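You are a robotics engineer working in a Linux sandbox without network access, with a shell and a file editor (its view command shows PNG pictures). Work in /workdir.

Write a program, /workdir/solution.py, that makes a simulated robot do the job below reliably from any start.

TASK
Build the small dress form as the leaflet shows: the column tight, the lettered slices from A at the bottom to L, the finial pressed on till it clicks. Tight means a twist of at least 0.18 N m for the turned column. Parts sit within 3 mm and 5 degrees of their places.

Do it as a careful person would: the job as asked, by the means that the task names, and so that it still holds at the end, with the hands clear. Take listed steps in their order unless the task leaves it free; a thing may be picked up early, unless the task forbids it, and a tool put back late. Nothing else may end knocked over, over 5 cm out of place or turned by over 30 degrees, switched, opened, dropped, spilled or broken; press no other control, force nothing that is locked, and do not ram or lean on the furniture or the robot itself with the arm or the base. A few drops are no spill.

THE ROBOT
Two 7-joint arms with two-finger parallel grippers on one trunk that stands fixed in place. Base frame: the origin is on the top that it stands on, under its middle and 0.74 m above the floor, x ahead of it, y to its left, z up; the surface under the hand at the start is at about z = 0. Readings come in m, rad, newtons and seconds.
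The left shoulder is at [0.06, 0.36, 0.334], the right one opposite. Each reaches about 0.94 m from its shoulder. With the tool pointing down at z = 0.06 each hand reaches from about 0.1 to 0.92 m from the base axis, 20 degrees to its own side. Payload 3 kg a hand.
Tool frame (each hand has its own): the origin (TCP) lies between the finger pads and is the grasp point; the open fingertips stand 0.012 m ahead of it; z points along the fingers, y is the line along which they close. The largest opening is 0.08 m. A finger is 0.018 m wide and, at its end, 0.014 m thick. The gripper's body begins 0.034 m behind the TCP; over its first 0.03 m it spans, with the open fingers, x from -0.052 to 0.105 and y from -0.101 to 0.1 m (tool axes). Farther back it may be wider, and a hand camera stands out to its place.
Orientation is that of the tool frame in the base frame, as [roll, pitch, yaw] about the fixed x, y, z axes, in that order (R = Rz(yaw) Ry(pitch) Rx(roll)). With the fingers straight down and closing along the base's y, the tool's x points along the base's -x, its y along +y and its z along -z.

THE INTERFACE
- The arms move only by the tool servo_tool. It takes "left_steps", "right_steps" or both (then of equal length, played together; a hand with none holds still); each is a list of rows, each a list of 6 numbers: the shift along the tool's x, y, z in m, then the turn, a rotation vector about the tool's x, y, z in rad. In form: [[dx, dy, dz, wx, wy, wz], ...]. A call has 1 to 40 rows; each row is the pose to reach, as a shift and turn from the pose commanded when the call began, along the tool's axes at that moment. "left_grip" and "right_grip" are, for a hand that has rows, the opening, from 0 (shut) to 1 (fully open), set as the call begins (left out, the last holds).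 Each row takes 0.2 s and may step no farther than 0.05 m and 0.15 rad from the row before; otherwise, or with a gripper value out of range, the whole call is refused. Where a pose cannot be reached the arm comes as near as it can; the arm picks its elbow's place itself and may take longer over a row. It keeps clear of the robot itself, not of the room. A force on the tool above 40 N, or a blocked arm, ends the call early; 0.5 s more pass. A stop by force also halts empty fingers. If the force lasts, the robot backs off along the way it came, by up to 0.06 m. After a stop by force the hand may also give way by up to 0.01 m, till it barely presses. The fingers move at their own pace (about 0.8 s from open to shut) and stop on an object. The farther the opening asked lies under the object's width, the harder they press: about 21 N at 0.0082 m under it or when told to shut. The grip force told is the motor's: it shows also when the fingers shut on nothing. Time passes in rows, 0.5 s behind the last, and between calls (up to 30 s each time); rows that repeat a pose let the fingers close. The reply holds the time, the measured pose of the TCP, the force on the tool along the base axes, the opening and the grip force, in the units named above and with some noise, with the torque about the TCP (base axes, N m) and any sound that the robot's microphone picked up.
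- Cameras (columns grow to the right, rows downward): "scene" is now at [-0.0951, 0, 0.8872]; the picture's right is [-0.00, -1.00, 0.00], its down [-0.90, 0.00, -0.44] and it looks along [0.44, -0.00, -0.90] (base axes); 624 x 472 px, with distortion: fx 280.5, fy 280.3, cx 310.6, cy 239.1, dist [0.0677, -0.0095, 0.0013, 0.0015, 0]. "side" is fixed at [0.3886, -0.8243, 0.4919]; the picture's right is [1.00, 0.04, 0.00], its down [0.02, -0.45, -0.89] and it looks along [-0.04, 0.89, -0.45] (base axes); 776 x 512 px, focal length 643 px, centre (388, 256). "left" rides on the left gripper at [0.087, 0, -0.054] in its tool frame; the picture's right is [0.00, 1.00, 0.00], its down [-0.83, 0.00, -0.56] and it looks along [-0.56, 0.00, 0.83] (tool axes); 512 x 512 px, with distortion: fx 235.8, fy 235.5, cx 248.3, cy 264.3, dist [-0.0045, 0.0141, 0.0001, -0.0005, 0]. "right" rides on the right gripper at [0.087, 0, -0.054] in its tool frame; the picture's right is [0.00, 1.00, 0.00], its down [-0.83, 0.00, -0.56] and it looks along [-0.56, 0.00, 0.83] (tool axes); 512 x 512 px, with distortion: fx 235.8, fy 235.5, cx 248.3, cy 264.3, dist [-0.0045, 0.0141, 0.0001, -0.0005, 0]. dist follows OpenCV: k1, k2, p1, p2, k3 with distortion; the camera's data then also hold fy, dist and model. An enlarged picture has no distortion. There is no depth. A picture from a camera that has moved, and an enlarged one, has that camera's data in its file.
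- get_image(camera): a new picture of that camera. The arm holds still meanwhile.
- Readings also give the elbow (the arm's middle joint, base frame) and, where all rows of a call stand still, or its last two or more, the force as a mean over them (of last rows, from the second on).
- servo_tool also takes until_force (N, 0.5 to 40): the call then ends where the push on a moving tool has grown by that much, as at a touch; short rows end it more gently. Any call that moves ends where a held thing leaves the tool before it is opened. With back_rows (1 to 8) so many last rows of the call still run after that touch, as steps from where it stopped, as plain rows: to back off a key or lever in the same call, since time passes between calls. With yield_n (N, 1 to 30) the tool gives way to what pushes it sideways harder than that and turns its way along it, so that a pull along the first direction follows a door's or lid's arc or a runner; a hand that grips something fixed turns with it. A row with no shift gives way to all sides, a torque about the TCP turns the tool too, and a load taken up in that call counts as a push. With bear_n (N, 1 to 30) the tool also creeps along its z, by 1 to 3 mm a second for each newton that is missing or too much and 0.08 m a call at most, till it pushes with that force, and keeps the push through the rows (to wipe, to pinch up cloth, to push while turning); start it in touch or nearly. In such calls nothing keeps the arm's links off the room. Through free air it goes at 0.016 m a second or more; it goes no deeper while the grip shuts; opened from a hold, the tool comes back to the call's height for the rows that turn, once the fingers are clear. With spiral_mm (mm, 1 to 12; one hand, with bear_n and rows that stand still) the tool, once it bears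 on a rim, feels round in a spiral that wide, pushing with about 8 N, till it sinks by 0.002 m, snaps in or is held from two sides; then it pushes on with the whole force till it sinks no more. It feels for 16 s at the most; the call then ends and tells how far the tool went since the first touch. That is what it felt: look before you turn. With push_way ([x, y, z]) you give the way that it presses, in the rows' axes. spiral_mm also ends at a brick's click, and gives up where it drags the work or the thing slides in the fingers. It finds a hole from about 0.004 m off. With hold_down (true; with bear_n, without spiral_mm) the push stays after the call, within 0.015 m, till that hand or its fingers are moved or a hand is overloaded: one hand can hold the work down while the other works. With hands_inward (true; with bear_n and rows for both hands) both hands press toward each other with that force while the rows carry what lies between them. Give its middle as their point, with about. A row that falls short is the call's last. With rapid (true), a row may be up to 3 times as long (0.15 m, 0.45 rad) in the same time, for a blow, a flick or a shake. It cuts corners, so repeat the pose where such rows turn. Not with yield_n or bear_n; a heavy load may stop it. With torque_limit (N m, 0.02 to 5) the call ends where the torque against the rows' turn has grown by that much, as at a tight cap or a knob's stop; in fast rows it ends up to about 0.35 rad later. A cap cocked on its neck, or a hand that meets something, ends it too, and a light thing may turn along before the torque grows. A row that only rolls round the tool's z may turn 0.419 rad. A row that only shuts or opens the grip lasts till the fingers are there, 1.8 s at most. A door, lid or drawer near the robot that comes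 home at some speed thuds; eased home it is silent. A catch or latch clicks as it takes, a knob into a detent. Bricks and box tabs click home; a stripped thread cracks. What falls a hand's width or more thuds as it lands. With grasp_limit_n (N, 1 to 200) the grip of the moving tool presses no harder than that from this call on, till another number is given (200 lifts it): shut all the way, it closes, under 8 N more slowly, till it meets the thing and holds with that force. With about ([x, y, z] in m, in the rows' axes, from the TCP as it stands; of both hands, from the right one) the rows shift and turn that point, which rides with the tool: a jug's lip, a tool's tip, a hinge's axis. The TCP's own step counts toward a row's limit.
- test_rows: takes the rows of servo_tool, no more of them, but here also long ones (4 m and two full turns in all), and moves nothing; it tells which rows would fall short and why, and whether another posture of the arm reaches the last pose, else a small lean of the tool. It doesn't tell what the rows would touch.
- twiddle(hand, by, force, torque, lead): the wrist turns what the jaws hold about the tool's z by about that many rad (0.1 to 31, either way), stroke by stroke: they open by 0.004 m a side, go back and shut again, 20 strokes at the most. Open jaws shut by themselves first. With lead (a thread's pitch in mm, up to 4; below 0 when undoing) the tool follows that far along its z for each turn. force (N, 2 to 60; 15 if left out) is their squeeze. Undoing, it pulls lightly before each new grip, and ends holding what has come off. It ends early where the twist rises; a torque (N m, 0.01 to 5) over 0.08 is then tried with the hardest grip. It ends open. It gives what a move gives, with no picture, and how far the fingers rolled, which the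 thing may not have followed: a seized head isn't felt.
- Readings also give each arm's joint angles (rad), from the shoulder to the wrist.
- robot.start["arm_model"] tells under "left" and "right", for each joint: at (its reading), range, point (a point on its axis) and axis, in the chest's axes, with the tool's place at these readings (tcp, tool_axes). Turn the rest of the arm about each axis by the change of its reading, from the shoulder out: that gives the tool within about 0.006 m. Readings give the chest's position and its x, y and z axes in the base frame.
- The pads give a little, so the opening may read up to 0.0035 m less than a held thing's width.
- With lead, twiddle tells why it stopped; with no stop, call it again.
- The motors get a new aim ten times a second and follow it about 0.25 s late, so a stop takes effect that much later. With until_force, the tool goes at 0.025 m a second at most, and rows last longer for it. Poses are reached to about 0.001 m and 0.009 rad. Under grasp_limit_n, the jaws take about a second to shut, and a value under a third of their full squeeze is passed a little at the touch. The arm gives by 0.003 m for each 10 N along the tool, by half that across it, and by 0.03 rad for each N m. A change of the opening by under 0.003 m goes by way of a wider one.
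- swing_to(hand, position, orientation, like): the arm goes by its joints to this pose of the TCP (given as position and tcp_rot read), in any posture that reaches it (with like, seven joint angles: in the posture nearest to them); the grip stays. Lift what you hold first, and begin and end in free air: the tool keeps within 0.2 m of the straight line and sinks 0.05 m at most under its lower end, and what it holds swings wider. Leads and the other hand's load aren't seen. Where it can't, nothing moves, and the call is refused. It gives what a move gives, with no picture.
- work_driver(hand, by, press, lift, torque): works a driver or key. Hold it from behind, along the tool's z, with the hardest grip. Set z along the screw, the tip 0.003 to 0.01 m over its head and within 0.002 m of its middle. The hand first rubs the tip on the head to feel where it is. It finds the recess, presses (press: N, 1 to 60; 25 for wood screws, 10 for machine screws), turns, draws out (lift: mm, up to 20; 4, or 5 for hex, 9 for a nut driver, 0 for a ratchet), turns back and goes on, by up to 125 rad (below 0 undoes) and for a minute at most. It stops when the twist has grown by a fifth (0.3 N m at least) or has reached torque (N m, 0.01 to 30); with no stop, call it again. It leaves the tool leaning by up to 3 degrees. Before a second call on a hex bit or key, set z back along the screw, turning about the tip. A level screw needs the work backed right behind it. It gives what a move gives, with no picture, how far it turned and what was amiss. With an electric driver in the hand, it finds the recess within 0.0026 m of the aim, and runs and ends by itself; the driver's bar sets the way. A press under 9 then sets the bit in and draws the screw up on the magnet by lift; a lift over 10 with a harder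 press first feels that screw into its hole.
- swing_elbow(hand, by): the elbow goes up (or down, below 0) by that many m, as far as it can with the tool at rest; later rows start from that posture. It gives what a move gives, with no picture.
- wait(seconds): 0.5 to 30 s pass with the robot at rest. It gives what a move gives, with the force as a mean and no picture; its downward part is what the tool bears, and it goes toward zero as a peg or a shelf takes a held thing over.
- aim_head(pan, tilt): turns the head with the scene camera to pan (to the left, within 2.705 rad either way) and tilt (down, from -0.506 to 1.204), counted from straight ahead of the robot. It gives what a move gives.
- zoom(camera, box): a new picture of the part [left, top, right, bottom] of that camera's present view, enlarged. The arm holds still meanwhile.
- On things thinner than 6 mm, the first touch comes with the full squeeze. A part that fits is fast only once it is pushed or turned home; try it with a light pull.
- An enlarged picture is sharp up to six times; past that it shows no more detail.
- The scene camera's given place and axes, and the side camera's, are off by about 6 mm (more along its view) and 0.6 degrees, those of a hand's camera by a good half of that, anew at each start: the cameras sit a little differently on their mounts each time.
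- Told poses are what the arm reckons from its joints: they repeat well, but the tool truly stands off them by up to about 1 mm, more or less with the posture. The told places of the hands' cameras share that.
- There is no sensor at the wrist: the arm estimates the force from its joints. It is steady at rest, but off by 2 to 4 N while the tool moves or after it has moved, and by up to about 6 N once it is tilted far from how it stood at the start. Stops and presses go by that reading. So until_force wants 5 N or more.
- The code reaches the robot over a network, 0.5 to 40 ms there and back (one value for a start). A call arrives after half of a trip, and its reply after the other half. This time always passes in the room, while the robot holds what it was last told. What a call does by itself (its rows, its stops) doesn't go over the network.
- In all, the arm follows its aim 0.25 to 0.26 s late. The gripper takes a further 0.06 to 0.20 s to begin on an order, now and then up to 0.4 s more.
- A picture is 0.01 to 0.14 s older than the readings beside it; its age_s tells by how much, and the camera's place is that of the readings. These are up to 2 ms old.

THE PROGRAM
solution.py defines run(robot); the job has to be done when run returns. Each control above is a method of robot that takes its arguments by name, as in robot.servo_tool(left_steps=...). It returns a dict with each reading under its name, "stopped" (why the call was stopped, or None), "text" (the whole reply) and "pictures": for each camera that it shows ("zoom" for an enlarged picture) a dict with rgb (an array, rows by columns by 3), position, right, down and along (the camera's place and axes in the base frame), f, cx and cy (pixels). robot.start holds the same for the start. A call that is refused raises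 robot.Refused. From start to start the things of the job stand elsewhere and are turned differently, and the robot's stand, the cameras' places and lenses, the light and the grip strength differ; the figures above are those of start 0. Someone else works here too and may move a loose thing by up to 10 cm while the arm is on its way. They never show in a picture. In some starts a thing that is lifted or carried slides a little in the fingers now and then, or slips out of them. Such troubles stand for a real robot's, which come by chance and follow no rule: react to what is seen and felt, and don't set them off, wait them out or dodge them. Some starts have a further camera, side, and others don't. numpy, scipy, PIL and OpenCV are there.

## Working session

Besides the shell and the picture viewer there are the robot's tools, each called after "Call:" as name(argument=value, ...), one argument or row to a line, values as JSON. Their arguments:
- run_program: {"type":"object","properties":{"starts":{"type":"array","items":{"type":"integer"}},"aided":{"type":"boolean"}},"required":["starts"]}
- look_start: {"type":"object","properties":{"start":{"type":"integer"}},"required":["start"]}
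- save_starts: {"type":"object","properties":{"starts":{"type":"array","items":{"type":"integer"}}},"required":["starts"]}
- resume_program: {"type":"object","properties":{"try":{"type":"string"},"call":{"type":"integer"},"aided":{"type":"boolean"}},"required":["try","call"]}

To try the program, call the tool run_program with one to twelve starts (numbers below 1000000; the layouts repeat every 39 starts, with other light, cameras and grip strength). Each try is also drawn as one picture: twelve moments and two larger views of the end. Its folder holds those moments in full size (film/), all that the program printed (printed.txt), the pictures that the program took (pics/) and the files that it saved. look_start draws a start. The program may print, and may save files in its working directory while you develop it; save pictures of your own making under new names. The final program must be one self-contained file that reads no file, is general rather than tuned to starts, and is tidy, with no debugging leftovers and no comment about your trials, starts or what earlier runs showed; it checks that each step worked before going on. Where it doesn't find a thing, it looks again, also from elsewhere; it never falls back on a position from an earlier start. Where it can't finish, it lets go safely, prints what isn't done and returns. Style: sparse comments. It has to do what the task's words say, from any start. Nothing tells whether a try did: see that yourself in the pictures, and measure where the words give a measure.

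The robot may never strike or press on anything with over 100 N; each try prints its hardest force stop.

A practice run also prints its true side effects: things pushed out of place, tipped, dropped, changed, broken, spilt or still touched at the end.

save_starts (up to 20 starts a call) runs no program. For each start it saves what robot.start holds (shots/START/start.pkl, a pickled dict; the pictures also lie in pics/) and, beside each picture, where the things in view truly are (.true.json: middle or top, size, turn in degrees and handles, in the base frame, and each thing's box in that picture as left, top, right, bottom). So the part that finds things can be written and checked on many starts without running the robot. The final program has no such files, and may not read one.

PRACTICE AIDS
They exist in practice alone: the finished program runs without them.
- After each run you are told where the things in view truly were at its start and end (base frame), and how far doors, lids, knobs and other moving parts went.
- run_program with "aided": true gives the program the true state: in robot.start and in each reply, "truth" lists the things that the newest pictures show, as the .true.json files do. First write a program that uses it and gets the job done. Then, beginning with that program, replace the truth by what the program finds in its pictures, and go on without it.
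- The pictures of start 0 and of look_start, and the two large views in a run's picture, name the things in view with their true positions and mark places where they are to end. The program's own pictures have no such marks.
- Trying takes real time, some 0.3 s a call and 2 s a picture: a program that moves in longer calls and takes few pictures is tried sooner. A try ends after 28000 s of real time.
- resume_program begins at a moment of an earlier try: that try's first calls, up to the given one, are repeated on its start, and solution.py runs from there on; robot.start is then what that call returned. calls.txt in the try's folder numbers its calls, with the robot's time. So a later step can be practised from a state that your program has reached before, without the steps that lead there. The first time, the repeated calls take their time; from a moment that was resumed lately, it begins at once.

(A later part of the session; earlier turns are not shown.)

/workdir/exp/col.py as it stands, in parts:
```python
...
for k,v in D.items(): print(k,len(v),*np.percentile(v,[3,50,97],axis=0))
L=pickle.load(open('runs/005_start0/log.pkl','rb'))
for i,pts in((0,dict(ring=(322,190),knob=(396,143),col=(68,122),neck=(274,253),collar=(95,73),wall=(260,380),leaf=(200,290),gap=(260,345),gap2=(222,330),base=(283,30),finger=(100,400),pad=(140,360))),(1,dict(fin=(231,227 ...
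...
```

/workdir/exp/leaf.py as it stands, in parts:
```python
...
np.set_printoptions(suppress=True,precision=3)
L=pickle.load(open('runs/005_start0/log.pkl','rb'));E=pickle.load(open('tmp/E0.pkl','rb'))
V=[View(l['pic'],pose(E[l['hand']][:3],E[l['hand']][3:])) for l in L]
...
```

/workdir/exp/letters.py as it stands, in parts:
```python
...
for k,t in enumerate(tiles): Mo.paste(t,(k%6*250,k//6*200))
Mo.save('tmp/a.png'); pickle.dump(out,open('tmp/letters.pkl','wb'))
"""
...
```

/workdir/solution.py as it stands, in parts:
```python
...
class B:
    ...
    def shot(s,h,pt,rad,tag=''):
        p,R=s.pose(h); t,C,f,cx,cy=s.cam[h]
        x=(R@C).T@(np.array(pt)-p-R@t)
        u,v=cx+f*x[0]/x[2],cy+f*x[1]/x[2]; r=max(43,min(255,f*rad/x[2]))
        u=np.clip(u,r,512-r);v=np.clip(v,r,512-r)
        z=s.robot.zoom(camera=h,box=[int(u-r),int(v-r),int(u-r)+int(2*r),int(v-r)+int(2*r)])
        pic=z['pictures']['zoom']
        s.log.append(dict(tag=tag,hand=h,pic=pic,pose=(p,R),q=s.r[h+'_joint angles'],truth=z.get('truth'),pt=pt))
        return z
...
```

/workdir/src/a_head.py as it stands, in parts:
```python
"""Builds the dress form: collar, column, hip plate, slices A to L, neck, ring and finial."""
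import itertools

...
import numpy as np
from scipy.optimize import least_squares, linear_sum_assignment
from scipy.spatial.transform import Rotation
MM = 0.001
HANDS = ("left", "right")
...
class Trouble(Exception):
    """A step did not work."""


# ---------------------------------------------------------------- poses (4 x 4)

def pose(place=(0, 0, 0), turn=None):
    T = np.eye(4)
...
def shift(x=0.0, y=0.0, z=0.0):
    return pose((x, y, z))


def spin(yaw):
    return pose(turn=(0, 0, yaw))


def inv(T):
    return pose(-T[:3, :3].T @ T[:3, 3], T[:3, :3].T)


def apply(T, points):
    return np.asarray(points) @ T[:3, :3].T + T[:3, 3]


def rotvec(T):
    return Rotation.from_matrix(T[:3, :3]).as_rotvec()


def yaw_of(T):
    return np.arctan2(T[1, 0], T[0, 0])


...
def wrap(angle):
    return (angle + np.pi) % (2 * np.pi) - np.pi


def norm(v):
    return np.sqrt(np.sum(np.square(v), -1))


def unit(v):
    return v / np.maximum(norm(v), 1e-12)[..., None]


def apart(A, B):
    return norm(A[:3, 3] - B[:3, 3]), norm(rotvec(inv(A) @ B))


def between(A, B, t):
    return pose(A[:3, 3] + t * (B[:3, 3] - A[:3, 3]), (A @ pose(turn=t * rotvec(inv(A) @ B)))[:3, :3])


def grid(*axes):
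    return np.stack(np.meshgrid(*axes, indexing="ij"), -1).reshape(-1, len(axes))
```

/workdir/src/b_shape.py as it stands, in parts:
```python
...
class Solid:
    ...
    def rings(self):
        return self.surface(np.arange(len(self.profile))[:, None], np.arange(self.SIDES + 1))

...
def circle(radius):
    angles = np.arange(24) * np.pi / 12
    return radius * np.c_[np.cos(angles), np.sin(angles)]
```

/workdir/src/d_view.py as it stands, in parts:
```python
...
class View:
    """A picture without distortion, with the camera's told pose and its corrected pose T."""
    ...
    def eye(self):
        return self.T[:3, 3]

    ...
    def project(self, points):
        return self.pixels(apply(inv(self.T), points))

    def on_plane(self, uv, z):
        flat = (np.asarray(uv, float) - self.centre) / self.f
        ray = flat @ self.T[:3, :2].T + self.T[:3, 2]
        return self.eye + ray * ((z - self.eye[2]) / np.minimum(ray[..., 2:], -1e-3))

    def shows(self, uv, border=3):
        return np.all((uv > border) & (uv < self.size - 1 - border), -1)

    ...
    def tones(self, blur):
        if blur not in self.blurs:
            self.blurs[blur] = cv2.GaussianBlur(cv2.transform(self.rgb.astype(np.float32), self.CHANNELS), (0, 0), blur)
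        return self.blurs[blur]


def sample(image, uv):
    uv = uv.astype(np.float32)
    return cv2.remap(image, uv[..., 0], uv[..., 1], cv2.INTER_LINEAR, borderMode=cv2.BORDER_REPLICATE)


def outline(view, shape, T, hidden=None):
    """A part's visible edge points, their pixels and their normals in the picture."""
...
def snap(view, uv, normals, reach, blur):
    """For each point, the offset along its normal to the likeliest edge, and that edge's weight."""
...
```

```bash
cd /workdir; cat >> src/d_view.py <<'EOF'
def slide(view, shape, T, span, turns=(0,), hidden=None):
    """Shifts and turns a part on its level to where the picture's edges suit it best."""
    points, _, normals = outline(view, shape, T, hidden)
    if len(points) < 20:
        return T, 0.0
    every = 1 + len(points) // 160
    points, normals = points[::every], normals[::every]
    scale = view.scale(T[:3, 3])
    count = int(np.clip(span * scale / 2, 2, 9))
    blur = int(np.clip(round(0.45 * span * scale / count), 1, 5))
    ticks = np.linspace(-span, span, 2 * count + 1)
    offsets = grid(ticks, ticks, [0])
    best = (T, 0.0)
    for turn in turns:
        turned = pose(T[:3, 3], (spin(turn) @ T)[:3, :3])
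        uv = view.project(apply(turned, points) + offsets[:, None])
        step = norm(sample(view.tones(blur), uv + blur * normals) - sample(view.tones(blur), uv - blur * normals))
        score = np.mean(step / (step + 12), 1)
        if score.max() > best[1]:
            best = (pose(offsets[score.argmax()]) @ turned, score.max())
    return best


def fit(view, shape, T, slack, frame=None, hidden=None, reaches=(7, 4, 2.5, 2.5)):
    """Refines a pose on the picture's edges; also gives the share of the edges that agree.

    slack is how far the pose is expected to be off along and about the axes of frame."""
    frame = pose(T[:3, 3]) if frame is None else frame
    local, stiffness, x = inv(frame) @ T, np.asarray(slack, float) ** -2, np.zeros(6)
    scale = view.scale(T[:3, 3])

    def moved(change):
        return frame @ pose(change[:3], change[3:]) @ local

    for reach in reaches:
        points, uv, normals = outline(view, shape, moved(x), hidden)
        if len(points) < 20:
            return T, 0.0
        offset, weight = snap(view, uv, normals, reach, 1 if scale < 4500 else 1.5)
        slopes = np.stack([np.sum((view.project(apply(moved(x + d), points)) - uv) * normals, 1)
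                           for d in 1e-5 * np.eye(6)], 1) * 1e5
        step = np.zeros(6)
        for width in reach * np.array([1, 0.7, 0.5, 0.4, 0.4]):
            w = weight / (1 + ((offset - slopes @ step) / width) ** 2) ** 2
            w *= 40 / len(w) / max(0.4, 0.08 * MM * scale) ** 2
            step = np.linalg.solve(slopes.T * w @ slopes + np.diag(stiffness), slopes.T @ (w * offset) - stiffness * x)
        x += step
    return moved(x), float(np.mean(weight * np.exp(-((offset - slopes @ step) / max(1, 0.25 * MM * scale)) ** 2)))


def hues(view):
    """Redness, blueness and brightness of each pixel against the green table."""
    image = np.log(cv2.GaussianBlur(view.rgb.astype(np.float32), (0, 0), 0.8) + 6)
    image = np.dstack([image[..., 0] - image[..., 1], image[..., 2] - image[..., 1], image[..., 1]])
    dullness = image[..., :2].max(-1)
    return image - np.median(image[dullness <= np.percentile(dullness, 18)], 0)


def is_table(hue):
    return (abs(hue[..., 0]) < 0.09) & (abs(hue[..., 1]) < 0.11)


def disc(radius):
    return cv2.getStructuringElement(cv2.MORPH_ELLIPSE, (2 * radius + 1, 2 * radius + 1))


def patches(view):
    """Patches on the table that may be parts: colour, whether large, middle, and way of the long axis."""
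    cell, corner = 1.5 * MM, np.array([-0.1, -0.9, 0.01])
    uv = view.project(corner + grid(np.arange(640), np.arange(1400), [0]) * cell).reshape(640, 1400, 2)
    hue, seen = sample(hues(view), uv), view.shows(uv, 0)
    red, blue, light = np.moveaxis(hue, -1, 0)
    green = is_table(hue) & seen

    def filled(mask):
        mask = cv2.morphologyEx((mask & seen).astype(np.uint8), cv2.MORPH_CLOSE, disc(1))
        holes = [c for c in cv2.findContours(mask, cv2.RETR_LIST, cv2.CHAIN_APPROX_SIMPLE)[0] if cv2.contourArea(c) < 400]
        for hole in holes:
            cv2.fillPoly(mask, [hole], 1)
        return mask

    warm = filled(red - 0.8 * blue > 0.33)
    cores = cv2.erode(warm, disc(9))
    small = cv2.morphologyEx(warm & ~cv2.dilate(cores, disc(12)), cv2.MORPH_OPEN, disc(3))
    dark = cv2.erode(filled((red > 0.1) & (red < 0.32) & (blue > 0.03) & (light < -0.1)), disc(24))
    found = []
    for mask, rim in ((cores, 9), (small, 0), (dark, 24)):
        _, labels, boxes, _ = cv2.connectedComponentsWithStats(mask)
        for label, (left, top, width, height, area) in enumerate(boxes[1:], 1):
            pad = rim + 10
            origin = np.maximum([top - pad, left - pad], 0)
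            window = np.s_[origin[0]:top + height + pad, origin[1]:left + width + pad]
            blob = (labels[window] == label).astype(np.uint8)
            around = cv2.dilate(blob, disc(rim + 8)) > cv2.dilate(blob, disc(rim + 4))
            if area > 2500 or green[window][around].mean() < 0.3:
                continue
            r, b, _ = np.median(hue[window][blob > 0], 0)
            colour = ("black" if mask is dark else "red" if r > 0.85 and b > -0.4 else "brass" if b < -0.45
                      else "brown" if r > 0.43 else "tan")
            cells = np.argwhere(blob)
            axis = np.linalg.svd(cells - cells.mean(0), full_matrices=False)[2][0]
            size = cv2.dilate(blob, disc(rim)).sum() * cell ** 2
            found.append((colour, size, corner[:2] + (origin + cells.mean(0)) * cell, np.arctan2(axis[1], axis[0])))
    return found


ROUGH = (0.01, 0.01, 0.002, 0.004, 0.004, 0.3)


def footprint(shape):
    return cv2.contourArea((shape.body.curve * shape.body.profile[:, 0].max() / MM).astype(np.float32)) * MM ** 2


def may_be(name, patch):
    colour, size = patch[:2]
    shape = SHAPES[name]
    wood = {colour, shape.colour} <= {"tan", "brown"}
    largest = footprint(shape) + 2 * shape.radius * shape.seat * 1.2
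    return (wood or colour == shape.colour) and 0.4 * footprint(shape) < size < 1.35 * largest


def identify(view, patch, names):
    """Fits the named parts to a patch: name -> (pose, agreement)."""
    _, _, middle, axis = patch
    guesses = []
    for name in names:
        shape = SHAPES[name]
        place = view.on_plane(view.project(np.r_[middle, 0.01]), min(shape.seat * 0.6, 0.03))
        for yaw in (0,) if shape.round else (axis, axis + np.pi):
            turns = (0,) if shape.round else (-0.16, -0.08, 0, 0.08, 0.16)
            guesses.append((name,) + slide(view, shape, shift(*place[:2]) @ spin(yaw), 7 * MM, turns))
    found = {}
    for name, T, _ in sorted(guesses, key=lambda guess: -guess[2])[:4]:
        T, agreement = fit(view, SHAPES[name], T, ROUGH, reaches=(4, 2.5, 2.5))
        if agreement > found.get(name, (T, 0))[1]:
            found[name] = (T, agreement)
    return found


EOF
cat > src/e_arm.py <<'EOF'
# ---------------------------------------------------------------- the arms

DOWN = pose(turn=np.diag([-1.0, 1.0, -1.0]))
CAMERA_PLACE = np.array([0.0866, 0.0, -0.054])
OPEN = 0.08
TIP = 0.012
UPPER_ARM, FOREARM, KINK, WRIST_OFFSET, TOOL_LENGTH = 0.316, 0.384, 0.0825, 0.088, 0.207


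def tool_pose(place, yaw, lean=0.0):
    """Fingers down with the camera behind them; a positive lean lifts the camera's side."""
    return pose(place) @ spin(yaw) @ pose(turn=(0, lean, 0)) @ DOWN


def hand_boxes(opening):
    """Lower and upper corners, in the tool frame, of the blocks that make up the hand."""
    boxes = [((-0.024, -0.102, -0.07), (0.024, 0.102, -0.034)), ((-0.032, -0.102, -0.13), (0.032, 0.102, -0.07)),
             ((-0.054, -0.018, -0.082), (-0.024, 0.018, -0.04)), ((0.032, -0.008, -0.1), (0.078, 0.008, -0.06)),
             ((0.078, -0.015, -0.06), (0.1, 0.015, -0.045)), ((0.078, -0.015, -0.082), (0.112, 0.015, -0.056))]
    half = opening / 2
    for sign in (-1, 1):
        for width, inner, outer, back, front in ((0.009, 0, 0.0145, -0.01, TIP), (0.0105, 0.004, 0.027, -0.034, -0.01)):
            low, high = sorted((sign * (half + inner), sign * (half + outer)))
            boxes.append(((-width, low, back), (width, high, front)))
    return np.array(boxes)


@functools.lru_cache(None)
def hand_points(opening):
    spacings = [0.014] * 6 + [0.008] * 4
    return np.concatenate([grid(*(np.linspace(a, b, 2 + int((b - a) / gap)) for a, b in zip(low[:2], high[:2])), (low[2], high[2]))
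                           for (low, high), gap in zip(hand_boxes(opening), spacings)])


class Camera:
    """Takes enlarged pictures; fix is how the camera truly sits against its told pose."""

    def __init__(self, robot, name):
        self.robot, self.name, self.fix = robot, name, np.eye(4)
        picture = robot.start["pictures"].get(name) or robot.get_image(camera=name)["pictures"][name]
        self.plain = View(picture, self.fix)
        self.bend = picture.get("dist", [0])[0]

    def zoom(self, box):
        reply = self.robot.zoom(camera=self.name, box=[int(b) for b in box])
        return View(reply["pictures"]["zoom"], self.fix)

    def wide(self):
        return self.zoom([0, 0, *self.plain.size])

    def close(self, told, points):
        """A picture that frames these points."""
        local = apply(inv(told @ self.fix), points)
        flat = local[:, :2] / np.maximum(local[:, 2:], 0.01)
        uv = flat * (1 + self.bend * norm(flat)[:, None] ** 2) * self.plain.f + self.plain.centre
        size = np.round(self.plain.size * np.clip(max(np.ptp(uv, axis=0) / self.plain.size), 0.19, 1))
        corner = np.round(np.clip((uv.min(0) + uv.max(0) - size) / 2, 0, self.plain.size - size))
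        return self.zoom([*corner, *(corner + size)])


class Limb:
    """The geometry of one arm, with its elbow up."""
    RADII = np.array([65, 65, 60, 60, 65, 65, 60, 60, 60, 60, 45, 55, 55, 52, 50, 48, 42, 42, 42, 25, 35]) * MM
    WRIST = slice(9, 16)
    MIDDLE_ROLL, ROLL_RANGE = -0.785, 2.7

    def __init__(self, shoulder):
        self.shoulder = np.array(shoulder)
        self.side = np.sign(shoulder[1])
        self.parks = [tool_pose(self.shoulder + (0.43 * np.cos(a), 0.43 * np.sin(a), 0.07), a)
                      for a in self.side * np.array([0.45, 0.95, 0.0, -0.45])]

    def bearing(self, points):
        return np.arctan2(points[..., 1] - self.shoulder[1], points[..., 0] - self.shoulder[0])

    def joints(self, T):
        """The wrist's middle, its outward and its sideways axis, and the roll of the hand from mid-range."""
        way = T[..., :3, 2]
        flange = T[..., :3, 3] - TOOL_LENGTH * way
        outward = unit(np.cross(way, np.cross([0, 0, 1], flange - self.shoulder)))
        sideways = np.cross(outward, way)
        turn = np.arctan2(-np.sum(T[..., :3, 0] * sideways, -1), -np.sum(T[..., :3, 0] * outward, -1))
        return flange - WRIST_OFFSET * outward, outward, sideways, wrap(self.side * turn - self.MIDDLE_ROLL)

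    def strain(self, T):
        """Zero for a comfortable pose, over one for a pose out of reach."""
        wrist, outward, _, roll = self.joints(T)
        arm = wrist - self.shoulder
        near = np.sum(arm[..., :2] * unit(outward[..., :2]), -1) + 0.15 * abs(arm[..., 2])
        return np.clip(np.max([(0.235 - near) / 0.05, (norm(arm) - 0.64) / 0.06, (abs(roll) - self.ROLL_RANGE) / 0.4 + 1,
                               (abs(self.bearing(wrist)) - 1.6) / 0.4], 0), 0, None)

    def spheres(self, T, swivel=0.0):
        """Middles of the spheres of RADII that cover the arm; swivel turns the wrist about the tool."""
        _, outward, sideways, _ = self.joints(T)
        x, y, z, tcp = (T[..., :3, k] for k in range(4))
        cos, sin = np.cos(swivel), np.sin(swivel)
        inward = -self.side * (cos * sideways - sin * outward)
        wrist = tcp - TOOL_LENGTH * z - WRIST_OFFSET * (cos * outward + sin * sideways)
        shoulder = np.broadcast_to(self.shoulder, wrist.shape)
        line, length = unit(wrist - shoulder), np.clip(norm(wrist - shoulder), 0.21, 0.71)[..., None]
        across = unit(np.cross([0, 0, 1], line))
        up = np.cross(line, across)
        a, b = np.hypot(UPPER_ARM, KINK), np.hypot(FOREARM, KINK)
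        rise = np.arccos((a * a + length ** 2 - b * b) / (2 * a * length))
        fall = np.arccos((b * b + length ** 2 - a * a) / (2 * b * length)) + np.arctan(KINK / FOREARM)
        elbow = shoulder + a * (np.cos(rise) * line + np.sin(rise) * up)
        rise = rise + np.arctan(KINK / UPPER_ARM)
        upper, back = np.cos(rise) * line + np.sin(rise) * up, np.sin(fall) * up - np.cos(fall) * line
        return np.stack([shoulder - (0, 0, 0.14), shoulder, shoulder + 0.075 * across, shoulder - 0.075 * across,
                         shoulder + 0.13 * upper, shoulder + 0.23 * upper, elbow + 0.05 * across, elbow - 0.05 * across,
                         wrist + 0.3 * back, wrist + 0.21 * back, wrist + 0.1 * back + 0.065 * inward, wrist,
                         wrist + 0.075 * inward, tcp - 0.25 * z, tcp - 0.2 * z, tcp - 0.14 * z,
                         tcp - 0.072 * z, tcp - 0.072 * z + 0.068 * y, tcp - 0.072 * z - 0.068 * y,
                         tcp - 0.064 * z + 0.094 * x, tcp - 0.015 * z], -2)

    def gap_to(self, poses, other, other_pose):
        """The room between this arm at each of the poses and the other arm."""
        distance = norm(self.spheres(poses)[..., None, :] - other.spheres(other_pose))
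        return np.min(distance - self.RADII[:, None] - self.RADII, (-1, -2))


class Arm(Limb):
    """One arm with its gripper and camera."""

    def __init__(self, robot, name, readings):
        super().__init__(np.add(readings["chest position"], robot.start["arm_model"][name]["point"][0]))
        self.robot, self.name, self.readings = robot, name, readings
        self.camera = Camera(robot, name)
        self.mount = inv(self.now) @ self.camera.plain.told
        self.aim = self.now
        self.offsets = []
        self.calibrated = False
        self.hold = None

    @property
    def now(self):
        return pose(self.read("position"), Rotation.from_euler("xyz", self.read("tcp_rot")).as_matrix())

    @property
    def gap(self):
        return self.read("finger_gap")

    def read(self, reading):
        return self.readings[f"{self.name}_{reading}"]

    def call(self, control, **arguments):
        reply = getattr(self.robot, control)(**arguments)
        self.readings.update(reply)
        drift = apart(self.aim, self.now)[1]
        self.aim = between(self.aim, self.now, 0.3) if drift < 0.025 else self.now
        log(f"  {reply['time']:.1f} {self.name} {control} {self.read('position')} gap {self.gap} F {self.read('contact_force')} {[l for l in reply['text'].splitlines() if not l.startswith(('left_','right_','time','chest','head','left joints','right joints'))]}")  # DEV
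        return reply

    def rows(self, poses):
        base = inv(pose(self.now[:3, 3], self.aim[:3, :3]))
        return {f"{self.name}_steps": [np.r_[(base @ T)[:3, 3], rotvec(base @ T)].tolist() for T in poses]}

    def can_follow(self, poses):
        picked = [poses[int(i)] for i in np.linspace(len(poses) - 1, 0, min(len(poses), 40))[::-1]]
        text = self.robot.test_rows(**self.rows(picked))["text"]
        if "would fall short" in text: log("  ", text)  # DEV
        return "would fall short" not in text

    def follow(self, poses, opening=None, **options):
        """Plays the poses as rows; gives the last reply."""
        if opening is not None:
            options[f"{self.name}_grip"] = float(np.clip(opening / OPEN, 0, 1))
        for first in range(0, len(poses), 40):
            rows = self.rows(poses[first:first + 40])
            self.aim = poses[first:first + 40][-1]
            reply = self.call("servo_tool", **rows, **options)
            if reply["stopped"] or apart(self.now, poses[first:first + 40][-1])[0] > 0.004:
                break
        return reply

    def line(self, goal, step=0.04, **options):
        return self.follow(straight(pose(self.now[:3, 3], self.aim[:3, :3]), goal, step), **options)

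    def lift(self, by, step=0.02, **options):
        return self.line(pose(self.now[:3, 3] + (0, 0, by), self.aim[:3, :3]), step, **options)

    def set_opening(self, opening):
        return self.lift(0, opening=opening)

    def settle(self, goal, point, within):
        """Brings a point that rides with the tool to where it is with the tool at goal."""
        for _ in range(5):
            error = apply(goal, point) - apply(self.now, point)
            if norm(error * (1, 1, 0.5)) < within:
                break
            self.line(pose(self.now[:3, 3] + error, self.aim[:3, :3]))
        return norm((apply(goal, point) - apply(self.now, point))[:2])

    def look(self, points=None):
        view = self.camera.wide() if points is None else self.camera.close(self.now @ self.mount, points)
        self.offsets.append(view.told[:3, 3] - apply(self.now, CAMERA_PLACE))
        view.told = pose(-np.mean(self.offsets, 0)) @ view.told
        view.T = view.told @ self.camera.fix
        return view

    def hides(self, points, eye, with_load=True):
        """Which of the points the hand, and what it holds, hide from eye."""
        back = inv(self.now)
        start = apply(back, eye)
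        rays = apply(back, points) - start + 1e-9
        boxes = hand_boxes(self.gap)[[0, 6, 7, 8, 9]] + np.array([[-0.8], [0.8]]) * MM
        times = (boxes - start)[:, :, None] / rays
        hidden = np.any(times.min(1).max(-1) < np.minimum(times.max(1).min(-1), 1), 0)
        if with_load and self.hold:
            back = inv(self.now @ self.hold.part)
            hidden |= SHAPES[self.hold.name].hides(apply(back, points), apply(back, eye))
        return hidden


def straight(start, goal, step=0.04):
    distance, angle = apart(start, goal)
    count = int(max(1, np.ceil(distance / step), np.ceil(angle / 0.12)))
    return [between(start, goal, k / count) for k in range(1, count + 1)]


EOF
sed -i 's/^import itertools/import functools\nimport itertools\nfrom collections import namedtuple/' src/a_head.py
cat > src/f_room.py <<'EOF'
# ---------------------------------------------------------------- room to move

class Relief:
    """The height of whatever stands on each cell of the table."""
    CELL, CORNER, SIZE = 4 * MM, np.array([-0.3, -1.1]), (330, 600)
    LEAFLET_SLOPE, LEAFLET_TOP, CLUTTER, WALL = 1.75, 0.275, 0.12, 2.0
    BOWL = np.array([(np.sin(a) * np.cos(b), np.sin(a) * np.sin(b), -np.cos(a))
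                     for a in (0.6, 1.1, 1.55) for b in np.arange(10) * np.pi / 5 + a])

    def __init__(self, heights):
        self.heights = heights.astype(np.float32)

    @classmethod
    def cells(cls):
        return cls.CORNER + grid(*map(np.arange, cls.SIZE)).reshape(*cls.SIZE, 2) * cls.CELL

    @classmethod
    def robot_itself(cls, limbs):
        xy = cls.cells()
        x, y = np.moveaxis(xy, -1, 0)
        layers = [0.09 * (np.hypot(x + 0.005, y) < 0.058), 0.12 * ((abs(x + 0.02) < 0.1) & (abs(y) < 0.03)),
                  cls.WALL * ((abs(x + 0.06) < 0.06) & (abs(y) < 0.025))]
        for limb in limbs:
            layers.append(0.14 * (norm(xy - limb.shoulder[:2]) < 0.072))
            layers.append(0.14 * ((x < limb.shoulder[0]) & (abs(y - limb.shoulder[1]) < 0.1)))
        return np.max(layers, 0)

    @classmethod
    def unknown(cls, limbs):
        return cls(np.maximum(cls.robot_itself(limbs), cls.LEAFLET_TOP))

    @classmethod
    def from_views(cls, views, parts, limbs):
        """All but the parts: other things as high as the views allow, the leaflets as slopes, the wall."""
        xy = cls.cells()
        masks = []
        for view in views:
            mask = cv2.morphologyEx(is_table(hues(view)).astype(np.uint8), cv2.MORPH_OPEN, disc(2))
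            for name, T in parts.items():
                points = np.concatenate([s.rings().reshape(-1, 3) for s in SHAPES[name].solids])
                hull = cv2.convexHull(np.clip(view.project(apply(T, points)), -2000, 2000).round().astype(np.int32))
                cv2.fillPoly(mask, [hull], 1)
                cv2.polylines(mask, [hull], True, 1, 5)
            masks.append(cv2.morphologyEx(mask, cv2.MORPH_CLOSE, disc(2)))

        def clear(z):
            points = np.dstack([xy, np.full(cls.SIZE, z)])
            pixels = [view.project(points) for view in views]
            return np.any([view.shows(uv) & (sample(mask, uv) > 0) for view, mask, uv in zip(views, masks, pixels)], 0)

        _, labels, boxes, _ = cv2.connectedComponentsWithStats(cv2.morphologyEx(clear(0).astype(np.uint8), cv2.MORPH_OPEN, disc(1)))
        free = labels == 1 + boxes[1:, 4].argmax()
        x = xy[..., 0]
        last = ndimage.grey_opening(ndimage.grey_closing(np.max(x * free, 0), 50), 25)
        last = np.where(last > 0.3, last, np.percentile(last[last > 0.3], 20))
        wall = np.maximum(ndimage.maximum_filter(last, 100), last.max() - 0.03) - 0.005
        taken = cv2.morphologyEx((~free & (x > 0.06) & (x < last - 0.012)).astype(np.uint8), cv2.MORPH_OPEN, np.ones((2, 2)))
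        heights = np.where(x > wall, cls.WALL, np.clip((x - last) * cls.LEAFLET_SLOPE, 0, cls.LEAFLET_TOP))
        standing = taken > 0
        for z in np.arange(0.01, cls.CLUTTER + MM, 0.01):
            heights = np.maximum(heights, z * standing)
            standing = (cv2.dilate(standing.astype(np.uint8), disc(1)) & cv2.dilate(taken, disc(2)) > 0) & ~clear(z)
        return cls(np.maximum(heights, cls.robot_itself(limbs)))

    def with_parts(self, parts, margin=0.0):
        heights = self.heights.copy()
        for name, T in parts.items():
            for solid in SHAPES[name].solids:
                points = apply(T, solid.rings()[:, ::2].reshape(-1, 3))
                cells = np.clip(((points[:, :2] - self.CORNER) / self.CELL).round().astype(np.int32), 9, np.array(self.SIZE) - 10)
                low, high = cells.min(0) - 9, cells.max(0) + 10
                stamp = np.zeros(high - low, np.uint8)
                cv2.fillPoly(stamp, [cv2.convexHull((cells - low)[:, ::-1].astype(np.int32))], 1)
                window = heights[low[0]:high[0], low[1]:high[1]]
                np.maximum(window, cv2.dilate(stamp, disc(round(margin / self.CELL))) * points[:, 2].max(), out=window)
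        return Relief(heights)

    def widened(self, margin):
        return Relief(cv2.dilate(self.heights, disc(round(margin / self.CELL))))

    def at(self, points):
        i, j = (np.clip(((points[..., k] - self.CORNER[k]) / self.CELL + 0.5).astype(int), 0, self.SIZE[k] - 1) for k in (0, 1))
        return self.heights[i, j]

    def headroom(self, limb, poses, opening, load=None):
        """How far the hand, its load and the wrist could sink from each pose."""
        points = hand_points(round(opening, 3))
        if load is not None:
            points = np.concatenate([points, load])
        points = points @ poses[:, :3, :3].transpose(0, 2, 1) + poses[:, None, :3, 3]
        room = np.min(points[..., 2] - self.at(points), 1)
        for swivel in (-0.25, 0.25):
            points = limb.spheres(poses, swivel)[:, limb.WRIST, None] + limb.RADII[limb.WRIST, None, None] * self.BOWL
            room = np.minimum(room, np.min(points[..., 2] - self.at(points), (1, 2)))
        return room


def sweep(limb, start, goal, via, turning):
    """Closely spaced poses from start to goal that stay off the arm's base and within the wrist's roll."""
    ends = np.array([start, goal])
    leans = [np.cross([0, 0, -1], T[:3, 2]) for T in ends]
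    leans = [unit(v) * np.arccos(np.clip(-T[2, 2], -1, 1)) for v, T in zip(leans, ends)]
    yaws = np.array([yaw_of(pose(turn=-v) @ T @ DOWN) for v, T in zip(leans, ends)])
    wrists, _, _, rolls = limb.joints(ends)
    natural = limb.bearing(wrists) + limb.side * (rolls + limb.MIDDLE_ROLL)
    yaws = natural + wrap(yaws - natural)
    a, b = ends[:, :3, 3]
    middle = (a + b) / 2 if via is None else np.r_[via, (a[2] + b[2]) / 2]
    count = int(max((norm(middle - a) + norm(b - middle)) / 0.012, abs(yaws[1] - yaws[0]) / 0.06 / np.ptp(turning), 4))
    t = np.linspace(0, 1, count + 1)
    places = np.stack([np.interp(t, (0, 0.5, 1), c) for c in zip(a, middle, b)], 1)
    out = places[:, :2] - limb.shoulder[:2]
    least = np.minimum(0.34, np.minimum(norm(out[0]) + 0.4 * norm(places - a), norm(out[-1]) + 0.4 * norm(places - b)))
    if norm(out).min() < min(norm(out[0]), norm(out[-1])) - 0.002:
        places[:, :2] = limb.shoulder[:2] + unit(out) * np.maximum(norm(out), least)[:, None]
    return np.array([pose(p, leans[0] + s * (leans[1] - leans[0])) @ spin(yaws[0] + s * (yaws[1] - yaws[0])) @ DOWN
                     for p, s in zip(places, np.interp(t, turning, (0, 1)))])


def routes(limb, start, goal, relief, opening, load=None):
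    """Yields rows from start to goal, each way lifted just enough to pass over what is there."""
    roomy = Relief(np.maximum(np.minimum(relief.widened(0.02).heights, 0.32), relief.widened(0.004).heights))
    middle = (start[:2, 3] + goal[:2, 3]) / 2
    vias = [None, (0.36, middle[1]), (0.4, (middle[1] + limb.shoulder[1]) / 2)]
    for via, turning in itertools.product(vias, ((0, 1), (0.3, 0.7), (0, 0.5), (0.5, 1))):
        poses = sweep(limb, start, goal, via, turning)
        heights = poses[:, 2, 3] + np.maximum(0.012 - roomy.headroom(limb, poses, opening, load), 0)
        if heights.max() > 0.5:
            continue
        turns = np.array([apart(p, q)[1] for p, q in zip(poses, poses[1:])])
        along = np.r_[0, np.cumsum(norm(np.diff(poses[:, :2, 3], axis=0)) + 0.1 * turns)]
        poses[:, 2, 3] = np.max(heights - 1.5 * np.maximum(abs(along - along[:, None]) - 0.015, 0), 1)
        cost = np.r_[0, np.cumsum(np.maximum(norm(np.diff(poses[:, :3, 3], axis=0)) / 0.044, turns / 0.125) + 1e-6)]
        marks = np.interp(np.linspace(0, cost[-1], int(cost[-1]) + 2)[1:], cost, np.arange(len(poses)) * (1 - 1e-9))
        rows = straight(start, poses[0]) if poses[0, 2, 3] > start[2, 3] + 0.002 else []
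        rows += [between(poses[int(m)], poses[int(m) + 1], m % 1) for m in marks]
        yield rows + ([poses[-1]] if poses[-1, 2, 3] > goal[2, 3] + 0.02 else []) + straight(poses[-1], goal)


EOF
sed -i 's/^from scipy.optimize/from scipy import ndimage\nfrom scipy.optimize/' src/a_head.py
cat > src/h_survey.py <<'EOF'
# ---------------------------------------------------------------- finding things

ON_TABLE = (0.01, 0.01, 0.0005, 0.004, 0.004, 0.3)


def frame_of(name, T, margin):
    """Points that a picture of this part should take in."""
    shape = SHAPES[name]
    points = apply(T, np.concatenate([s.rings()[:, ::8].reshape(-1, 3) for s in shape.solids]))
    return (points[:, None] + margin * np.r_[np.eye(3), -np.eye(3)]).reshape(-1, 3)


class Bench:
    """Both arms, and what is known of the table."""

    def __init__(self, robot):
        self.robot = robot
        self.readings = dict(robot.start)
        self.arms = [Arm(robot, name, self.readings) for name in HANDS]
        self.head = Camera(robot, "scene")
        self.ground = Relief.unknown(self.arms)
        self.loose, self.built = {}, {}

    def other(self, arm):
        return self.arms[arm is self.arms[0]]

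    def relief(self, without=(), built=None):
        built = self.built if built is None else built
        relief = self.ground.with_parts({n: T for n, T in {**self.loose, **built}.items() if n not in without})
        return relief.with_parts({n: T for n, T in built.items() if n not in without and n != "foot"}, 0.008)

    def rise(self, arm, height):
        arm.lift(max(height - arm.now[2, 3], 0), 0.04)

    def park(self, arm, place=None):
        place = arm.parks[0] if place is None else place
        if apart(arm.now, place)[0] > 0.02:
            self.travel(arm, place, make_way=False)
        if abs(arm.read("joint angles")[2]) > 0.35:
            like = [abs(yaw_of(place @ DOWN)) * -np.sign(arm.side * yaw_of(place @ DOWN)), -0.3, 0, 2.2, 0, 1.2, 0]
            with contextlib.suppress(self.robot.Refused):
                arm.call("swing_to", hand=arm.name, position=place[:3, 3].tolist(), like=[float(q) for q in like],
                         orientation=Rotation.from_matrix(place[:3, :3]).as_euler("xyz").tolist())

    def make_way(self, arm, poses):
        """Parks the other arm where it leaves room for these poses."""
        other = self.other(arm)
        rooms = [min(arm.gap_to(np.array(poses), other, place).min(), 0.07) for place in [other.now] + other.parks]
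        if rooms[0] < max(rooms) - 0.005:
            self.park(other, other.parks[int(np.argmax(rooms[1:]))])

    def travel(self, arm, goal, opening=None, then=(), make_way=True):
        """Takes the hand to goal by a clear way, from which it can go on through the poses of then."""
        load = None if arm.hold is None else frame_of(arm.hold.name, arm.hold.part, 0)[::6]
        width = arm.gap if opening is None else max(opening, arm.gap)
        start = pose(arm.now[:3, 3], arm.aim[:3, :3])
        for rows in itertools.islice(routes(arm, start, goal, self.relief(), width, load), 0, 12, 2):
            if make_way:
                self.make_way(arm, rows + list(then))
            if arm.can_follow(rows + list(then)):
                reply = arm.follow(rows, opening)
                distance, angle = apart(arm.now, goal)
                if reply["stopped"] or distance > 0.008 or angle > 0.05:
                    raise Trouble(f"the {arm.name} hand was stopped on its way")
                return
        raise NoWay(f"the {arm.name} hand has no clear way")

    def spot(self, view, zoom, names, known=()):
        """Looks closer at each unexplained patch in a wide view: a list of (name, pose, agreement, view)."""
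        todo = [p for p in patches(view) if any(may_be(n, p) for n in names)
                and all(norm(p[2] - view.on_plane(view.project(apply(T, (0, 0, SHAPES[n].seat / 2))), 0.01)[:2]) > 0.018 for n, T in known)]
        found = []
        while todo:
            first = min(todo, key=lambda p: p[2][1])[2]
            group = [p for p in todo if abs(p[2][0] - first[0]) < 0.12 and p[2][1] - first[1] < 0.2]
            todo = [p for p in todo if not any(p is q for q in group)]
            close = zoom(np.concatenate([np.c_[p[2] + circle(0.02 + 0.75 * p[1] ** 0.5), np.full(24, 0.01)] for p in group]))
            for patch in group:
                fits = identify(close, patch, [n for n in names if may_be(n, patch)])
                log("   patch", patch[0], round(patch[1] * 1e6), patch[2].round(3), {n: round(f[1], 2) for n, f in fits.items()})  # DEV
                if fits:
                    name = max(fits, key=lambda n: fits[n][1])
                    found.append((name, *fits[name], close))
        return found

    def kit_middle(self):
        """How far to the side the wooden parts lie, as the head sees it."""
        for pan in (None, 0.0, 0.7, -0.7):
            if pan is not None:
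                self.robot.aim_head(pan=pan, tilt=1.1)
            sides = [middle[1] for colour, size, middle, _ in patches(self.head.wide()) if colour == "tan" and size > 1e-3]
            if len(sides) >= 3:
                return float(np.median(sides))
        return 0.0

    def overlook(self, x, y):
        """Takes the nearer hand high over this place."""
        arm = self.arms[int(y < 0)]
        y = np.clip(y, arm.shoulder[1] - 0.42, arm.shoulder[1] + 0.42)
        self.travel(arm, tool_pose((x, y, 0.44), 0, 0.4), OPEN)
        return arm

    def survey(self):
        for arm in self.arms:
            self.rise(arm, 0.36)
        middle = self.kit_middle()
        best, views = {}, []
        for count, (x, side) in enumerate(((0.42, 0), (0.42, 0.3), (0.42, -0.3), (0.5, 0.3), (0.5, -0.3),
                                           (0.34, 0.12), (0.34, -0.12), (0.42, 0.5), (0.42, -0.5))):
            sure = [(n, found[0]) for n, found in best.items() if found[1] > SURE]
            if count >= 3 and len(sure) == len(SHAPES) or count >= 5 and len(best) == len(SHAPES):
                break
            with contextlib.suppress(NoWay):
                arm = self.overlook(x, middle + side)
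                views.append((arm, arm.look()))
                for name, T, agreement, view in self.spot(views[-1][1], arm.look, SHAPES, sure):
                    if agreement > best.get(name, (T, LIKELY))[1]:
                        best[name] = (T, agreement, view, arm)
            if "foot" in best:
                middle = best["foot"][0][1, 3]
        log("found", {n: round(f[1], 2) for n, f in best.items()})  # DEV
        self.loose = {name: found[0] for name, found in best.items()}
        self.ground = Relief.from_views([view for _, view in views], self.loose, self.arms)
        for arm in self.arms:
            with contextlib.suppress(Trouble):
                self.calibrate(arm)
        for arm, view in views:
            view.T = view.told @ arm.camera.fix
        for name, (T, _, view, arm) in best.items():
            uv = view.project(T[:3, 3])
            corrected = copy.copy(view)
            corrected.T = view.told @ arm.camera.fix
            self.loose[name] = fit(corrected, SHAPES[name], pose(corrected.on_plane(uv, 0), T[:3, :3]), ON_TABLE)[0]
        self.ground = Relief.from_views([view for _, view in views], self.loose, self.arms)
        dump("survey", dict(views=[(v.rgb, v.f, v.centre, v.T) for _, v in views], loose=self.loose, fix=[a.camera.fix for a in self.arms], heights=self.ground.heights, offsets=[a.offsets for a in self.arms]))  # DEV
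        missing = [name for name in SHAPES if name not in best]
        if missing:
            raise Trouble("not found: " + ", ".join(missing))

    def calibrate(self, arm):
        """Finds how the hand's camera truly sits, from views of one slice from several sides."""
        relief = self.relief().widened(0.02)
        plans = []
        for name in set(self.loose) & set(OVALS):
            place = self.loose[name][:3, 3]
            yaws = arm.bearing(place) + arm.side * (arm.MIDDLE_ROLL + np.array([1.3, 1.3, 0, -1.3]))
            poses = np.array([tool_pose(place + (0, 0, z), yaw) @ shift(x) for yaw, z, x
                              in zip(yaws, (0.24, 0.08, 0.08, 0.08), (0.04, 0, -0.04, 0))])
            if relief.headroom(arm, poses, OPEN).min() > 0.005 and arm.strain(poses).max() < 1:
                plans.append((arm.strain(poses).max() + norm(place[:2] - (0.36, 0.5 * arm.shoulder[1])), name, poses))
        for _, name, poses in sorted(plans, key=lambda plan: plan[0])[:4]:
            with contextlib.suppress(NoWay):
                views = []
                for goal in poses:
                    self.travel(arm, goal, OPEN)
                    views.append(arm.look(frame_of(name, self.loose[name], 0.016)))
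                fix, error = hand_eye(views, SHAPES[name], self.loose[name])
                log("calibrated", arm.name, name, (np.r_[fix[:3, 3], rotvec(fix)] * 1000).round(2), error)  # DEV
                if error < 0.4 * MM:
                    arm.camera.fix, arm.calibrated = fix, True
                    return
        raise Trouble(f"the {arm.name} camera could not be calibrated")


def hand_eye(views, shape, T):
    """The camera's offset that makes the views agree on one flat-lying part, and the error left."""
    points = shape.body.rings()[1, :-1:8]
    seen = []
    for view in views:
        found = slide(view, shape, T, 0.016, (-0.04, 0, 0.04))[0]
        found, agreement = fit(view, shape, found, (0.02, 0.02, 0.02, 0.02, 0.02, 0.3), reaches=(14, 10, 7, 4, 2.5, 2.5))
        log("   calibration view", round(agreement, 2))  # DEV
        if agreement < LIKELY:
            return np.eye(4), np.inf
        seen.append(apply(inv(view.T) @ found, points))

    def errors(x):
        placed = apply(shift(x[6], x[7]) @ spin(x[8]), points)
        return np.concatenate([apply(view.told @ pose(x[:3], x[3:6]), p) - placed for view, p in zip(views, seen)]).ravel()

    x = least_squares(lambda x: np.r_[errors(x) / (0.6 * MM), x[:3] / 0.004, x[3:6] / 0.006],
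                      np.r_[np.zeros(6), T[:2, 3], yaw_of(T)], x_scale=0.01).x
    return pose(x[:3], x[3:6]), float(np.std(errors(x)))


EOF
sed -i 's/^import functools/import contextlib\nimport copy\nimport functools/' src/a_head.py
python3 - <<'EOF'
p='/workdir/src/a_head.py';s=open(p).read()
s=s.replace('''    """A step did not work."""
''','''    """A step did not work."""


class NoWay(Trouble):
    """A hand cannot get there; nothing has moved."""
''').replace('ORDER = ','# Shares of a part\'s edges that must be found in a picture.\nLIKELY, SURE = 0.4, 0.55\nORDER = ')
open(p,'w').write(s)
EOF
cat > exp/dev.py <<'EOF'
import pickle as _pk, time as _tm  # DEV
_T0 = _tm.time()  # DEV
_LOG = open("log.txt", "w")  # DEV
def log(*a): print(f"[{_tm.time() - _T0:5.0f}]", *a, file=_LOG, flush=True)  # DEV
def dump(name, x): _pk.dump(x, open(name + ".pkl", "wb"))  # DEV
np.set_printoptions(suppress=True, linewidth=200)  # DEV
EOF
cat > exp/e3.py <<'EOF'
def run(robot):
    b = Bench(robot)
    try: b.survey()
    except Trouble as e: print(e)
    print('real', round(_tm.time()-_T0), 'cpu', round(_tm.process_time()))
EOF
cat src/[a-h]*.py exp/dev.py exp/e3.py > solution.py
cat > exp/t1.py <<'EOF'
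exec(open('/workdir/solution.py').read().replace('open("log.txt", "w")','__import__("sys").stdout'))
import pickle,time
L=pickle.load(open('runs/005_start0/log.pkl','rb'));E=pickle.load(open('tmp/E0.pkl','rb'))
V=[View(l['pic'],pose(E[l['hand']][:3],E[l['hand']][3:])) for l in L[:2]]
parts={}
for v in V:
    t=time.time();P=patches(v);print(time.time()-t)
    for p in P:
        t=time.time();f=identify(v,p,[n for n in SHAPES if may_be(n,p)]);print(p[0],round(p[1]*1e6),p[2].round(3),{n:round(x[1],2) for n,x in f.items()},round(time.time()-t,2))
        if f: n=max(f,key=lambda n:f[n][1]);parts[n]=f[n][0]
limbs=[Limb((0.06,.36,.334)),Limb((0.06,-.36,.334))]
t=time.time();R=Relief.from_views(V,parts,limbs).with_parts(parts);print(time.time()-t)
cv2.imwrite('tmp/a.png',cv2.resize(cv2.applyColorMap((np.sqrt(np.clip(R.heights/0.3,0,1))*255).astype(np.uint8)[::-1,::-1],cv2.COLORMAP_TURBO),None,fx=2,fy=2))
t=time.time();r=next(routes(limbs[0],limbs[0].parks[0],tool_pose((0.3,0,0.06),-2),R,OPEN));print(len(r),time.time()-t)
EOF
python3 exp/t1.py | tail -22
```

```text
tan 502 [0.471 0.359] {'neck': 0.75, 'finial': 0.6, 'column': 0.4} 0.01
black 10062 [0.386 0.034] {'foot': 0.86} 0.01
0.13422250747680664
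tan 4210 [ 0.146 -0.219] {'C': 0.6, 'A': 0.63, 'B': 0.7, 'hip': 0.47} 0.07
brass 853 [0.15  0.028] {'collar': 0.75} 0.0
tan 4223 [0.233 0.166] {'hip': 0.6, 'C': 0.69, 'A': 0.59} 0.07
tan 3773 [0.255 0.072] {'K': 0.7, 'hip': 0.45, 'C': 0.44} 0.07
tan 2961 [ 0.256 -0.16 ] {'H': 0.77, 'E': 0.61, 'D': 0.49} 0.08
tan 3575 [ 0.28  -0.303] {'hip': 0.52, 'J': 0.72, 'D': 0.51} 0.07
brass 1141 [ 0.298 -0.463] {'collar': 0.42} 0.0
tan 4376 [0.327 0.198] {'C': 0.68, 'hip': 0.57, 'A': 0.69} 0.06
tan 3222 [ 0.35  -0.166] {'D': 0.74, 'hip': 0.53, 'J': 0.52} 0.07
tan 2774 [0.47  0.171] {'G': 0.68, 'F': 0.55, 'E': 0.54} 0.08
tan 1800 [ 0.485 -0.094] {'L': 0.64, 'F': 0.36, 'column': 0.4} 0.07
brown 3654 [0.497 0.018] {'hip': 0.74, 'J': 0.5, 'C': 0.52} 0.07
tan 2912 [0.521 0.281] {'G': 0.57, 'E': 0.62, 'F': 0.49, 'hip': 0.4} 0.08
tan 1958 [ 0.568 -0.252] {'L': 0.52, 'F': 0.58, 'G': 0.46} 0.07
brown 927 [ 0.231 -0.023] {'column': 0.64, 'neck': 0.42, 'finial': 0.32, 'L': 0.24} 0.03
brown 153 [ 0.422 -0.285] {'finial': 0.67} 0.0
black 9569 [0.384 0.026] {'foot': 0.8} 0.01
0.24770021438598633
21 0.007718324661254883
```

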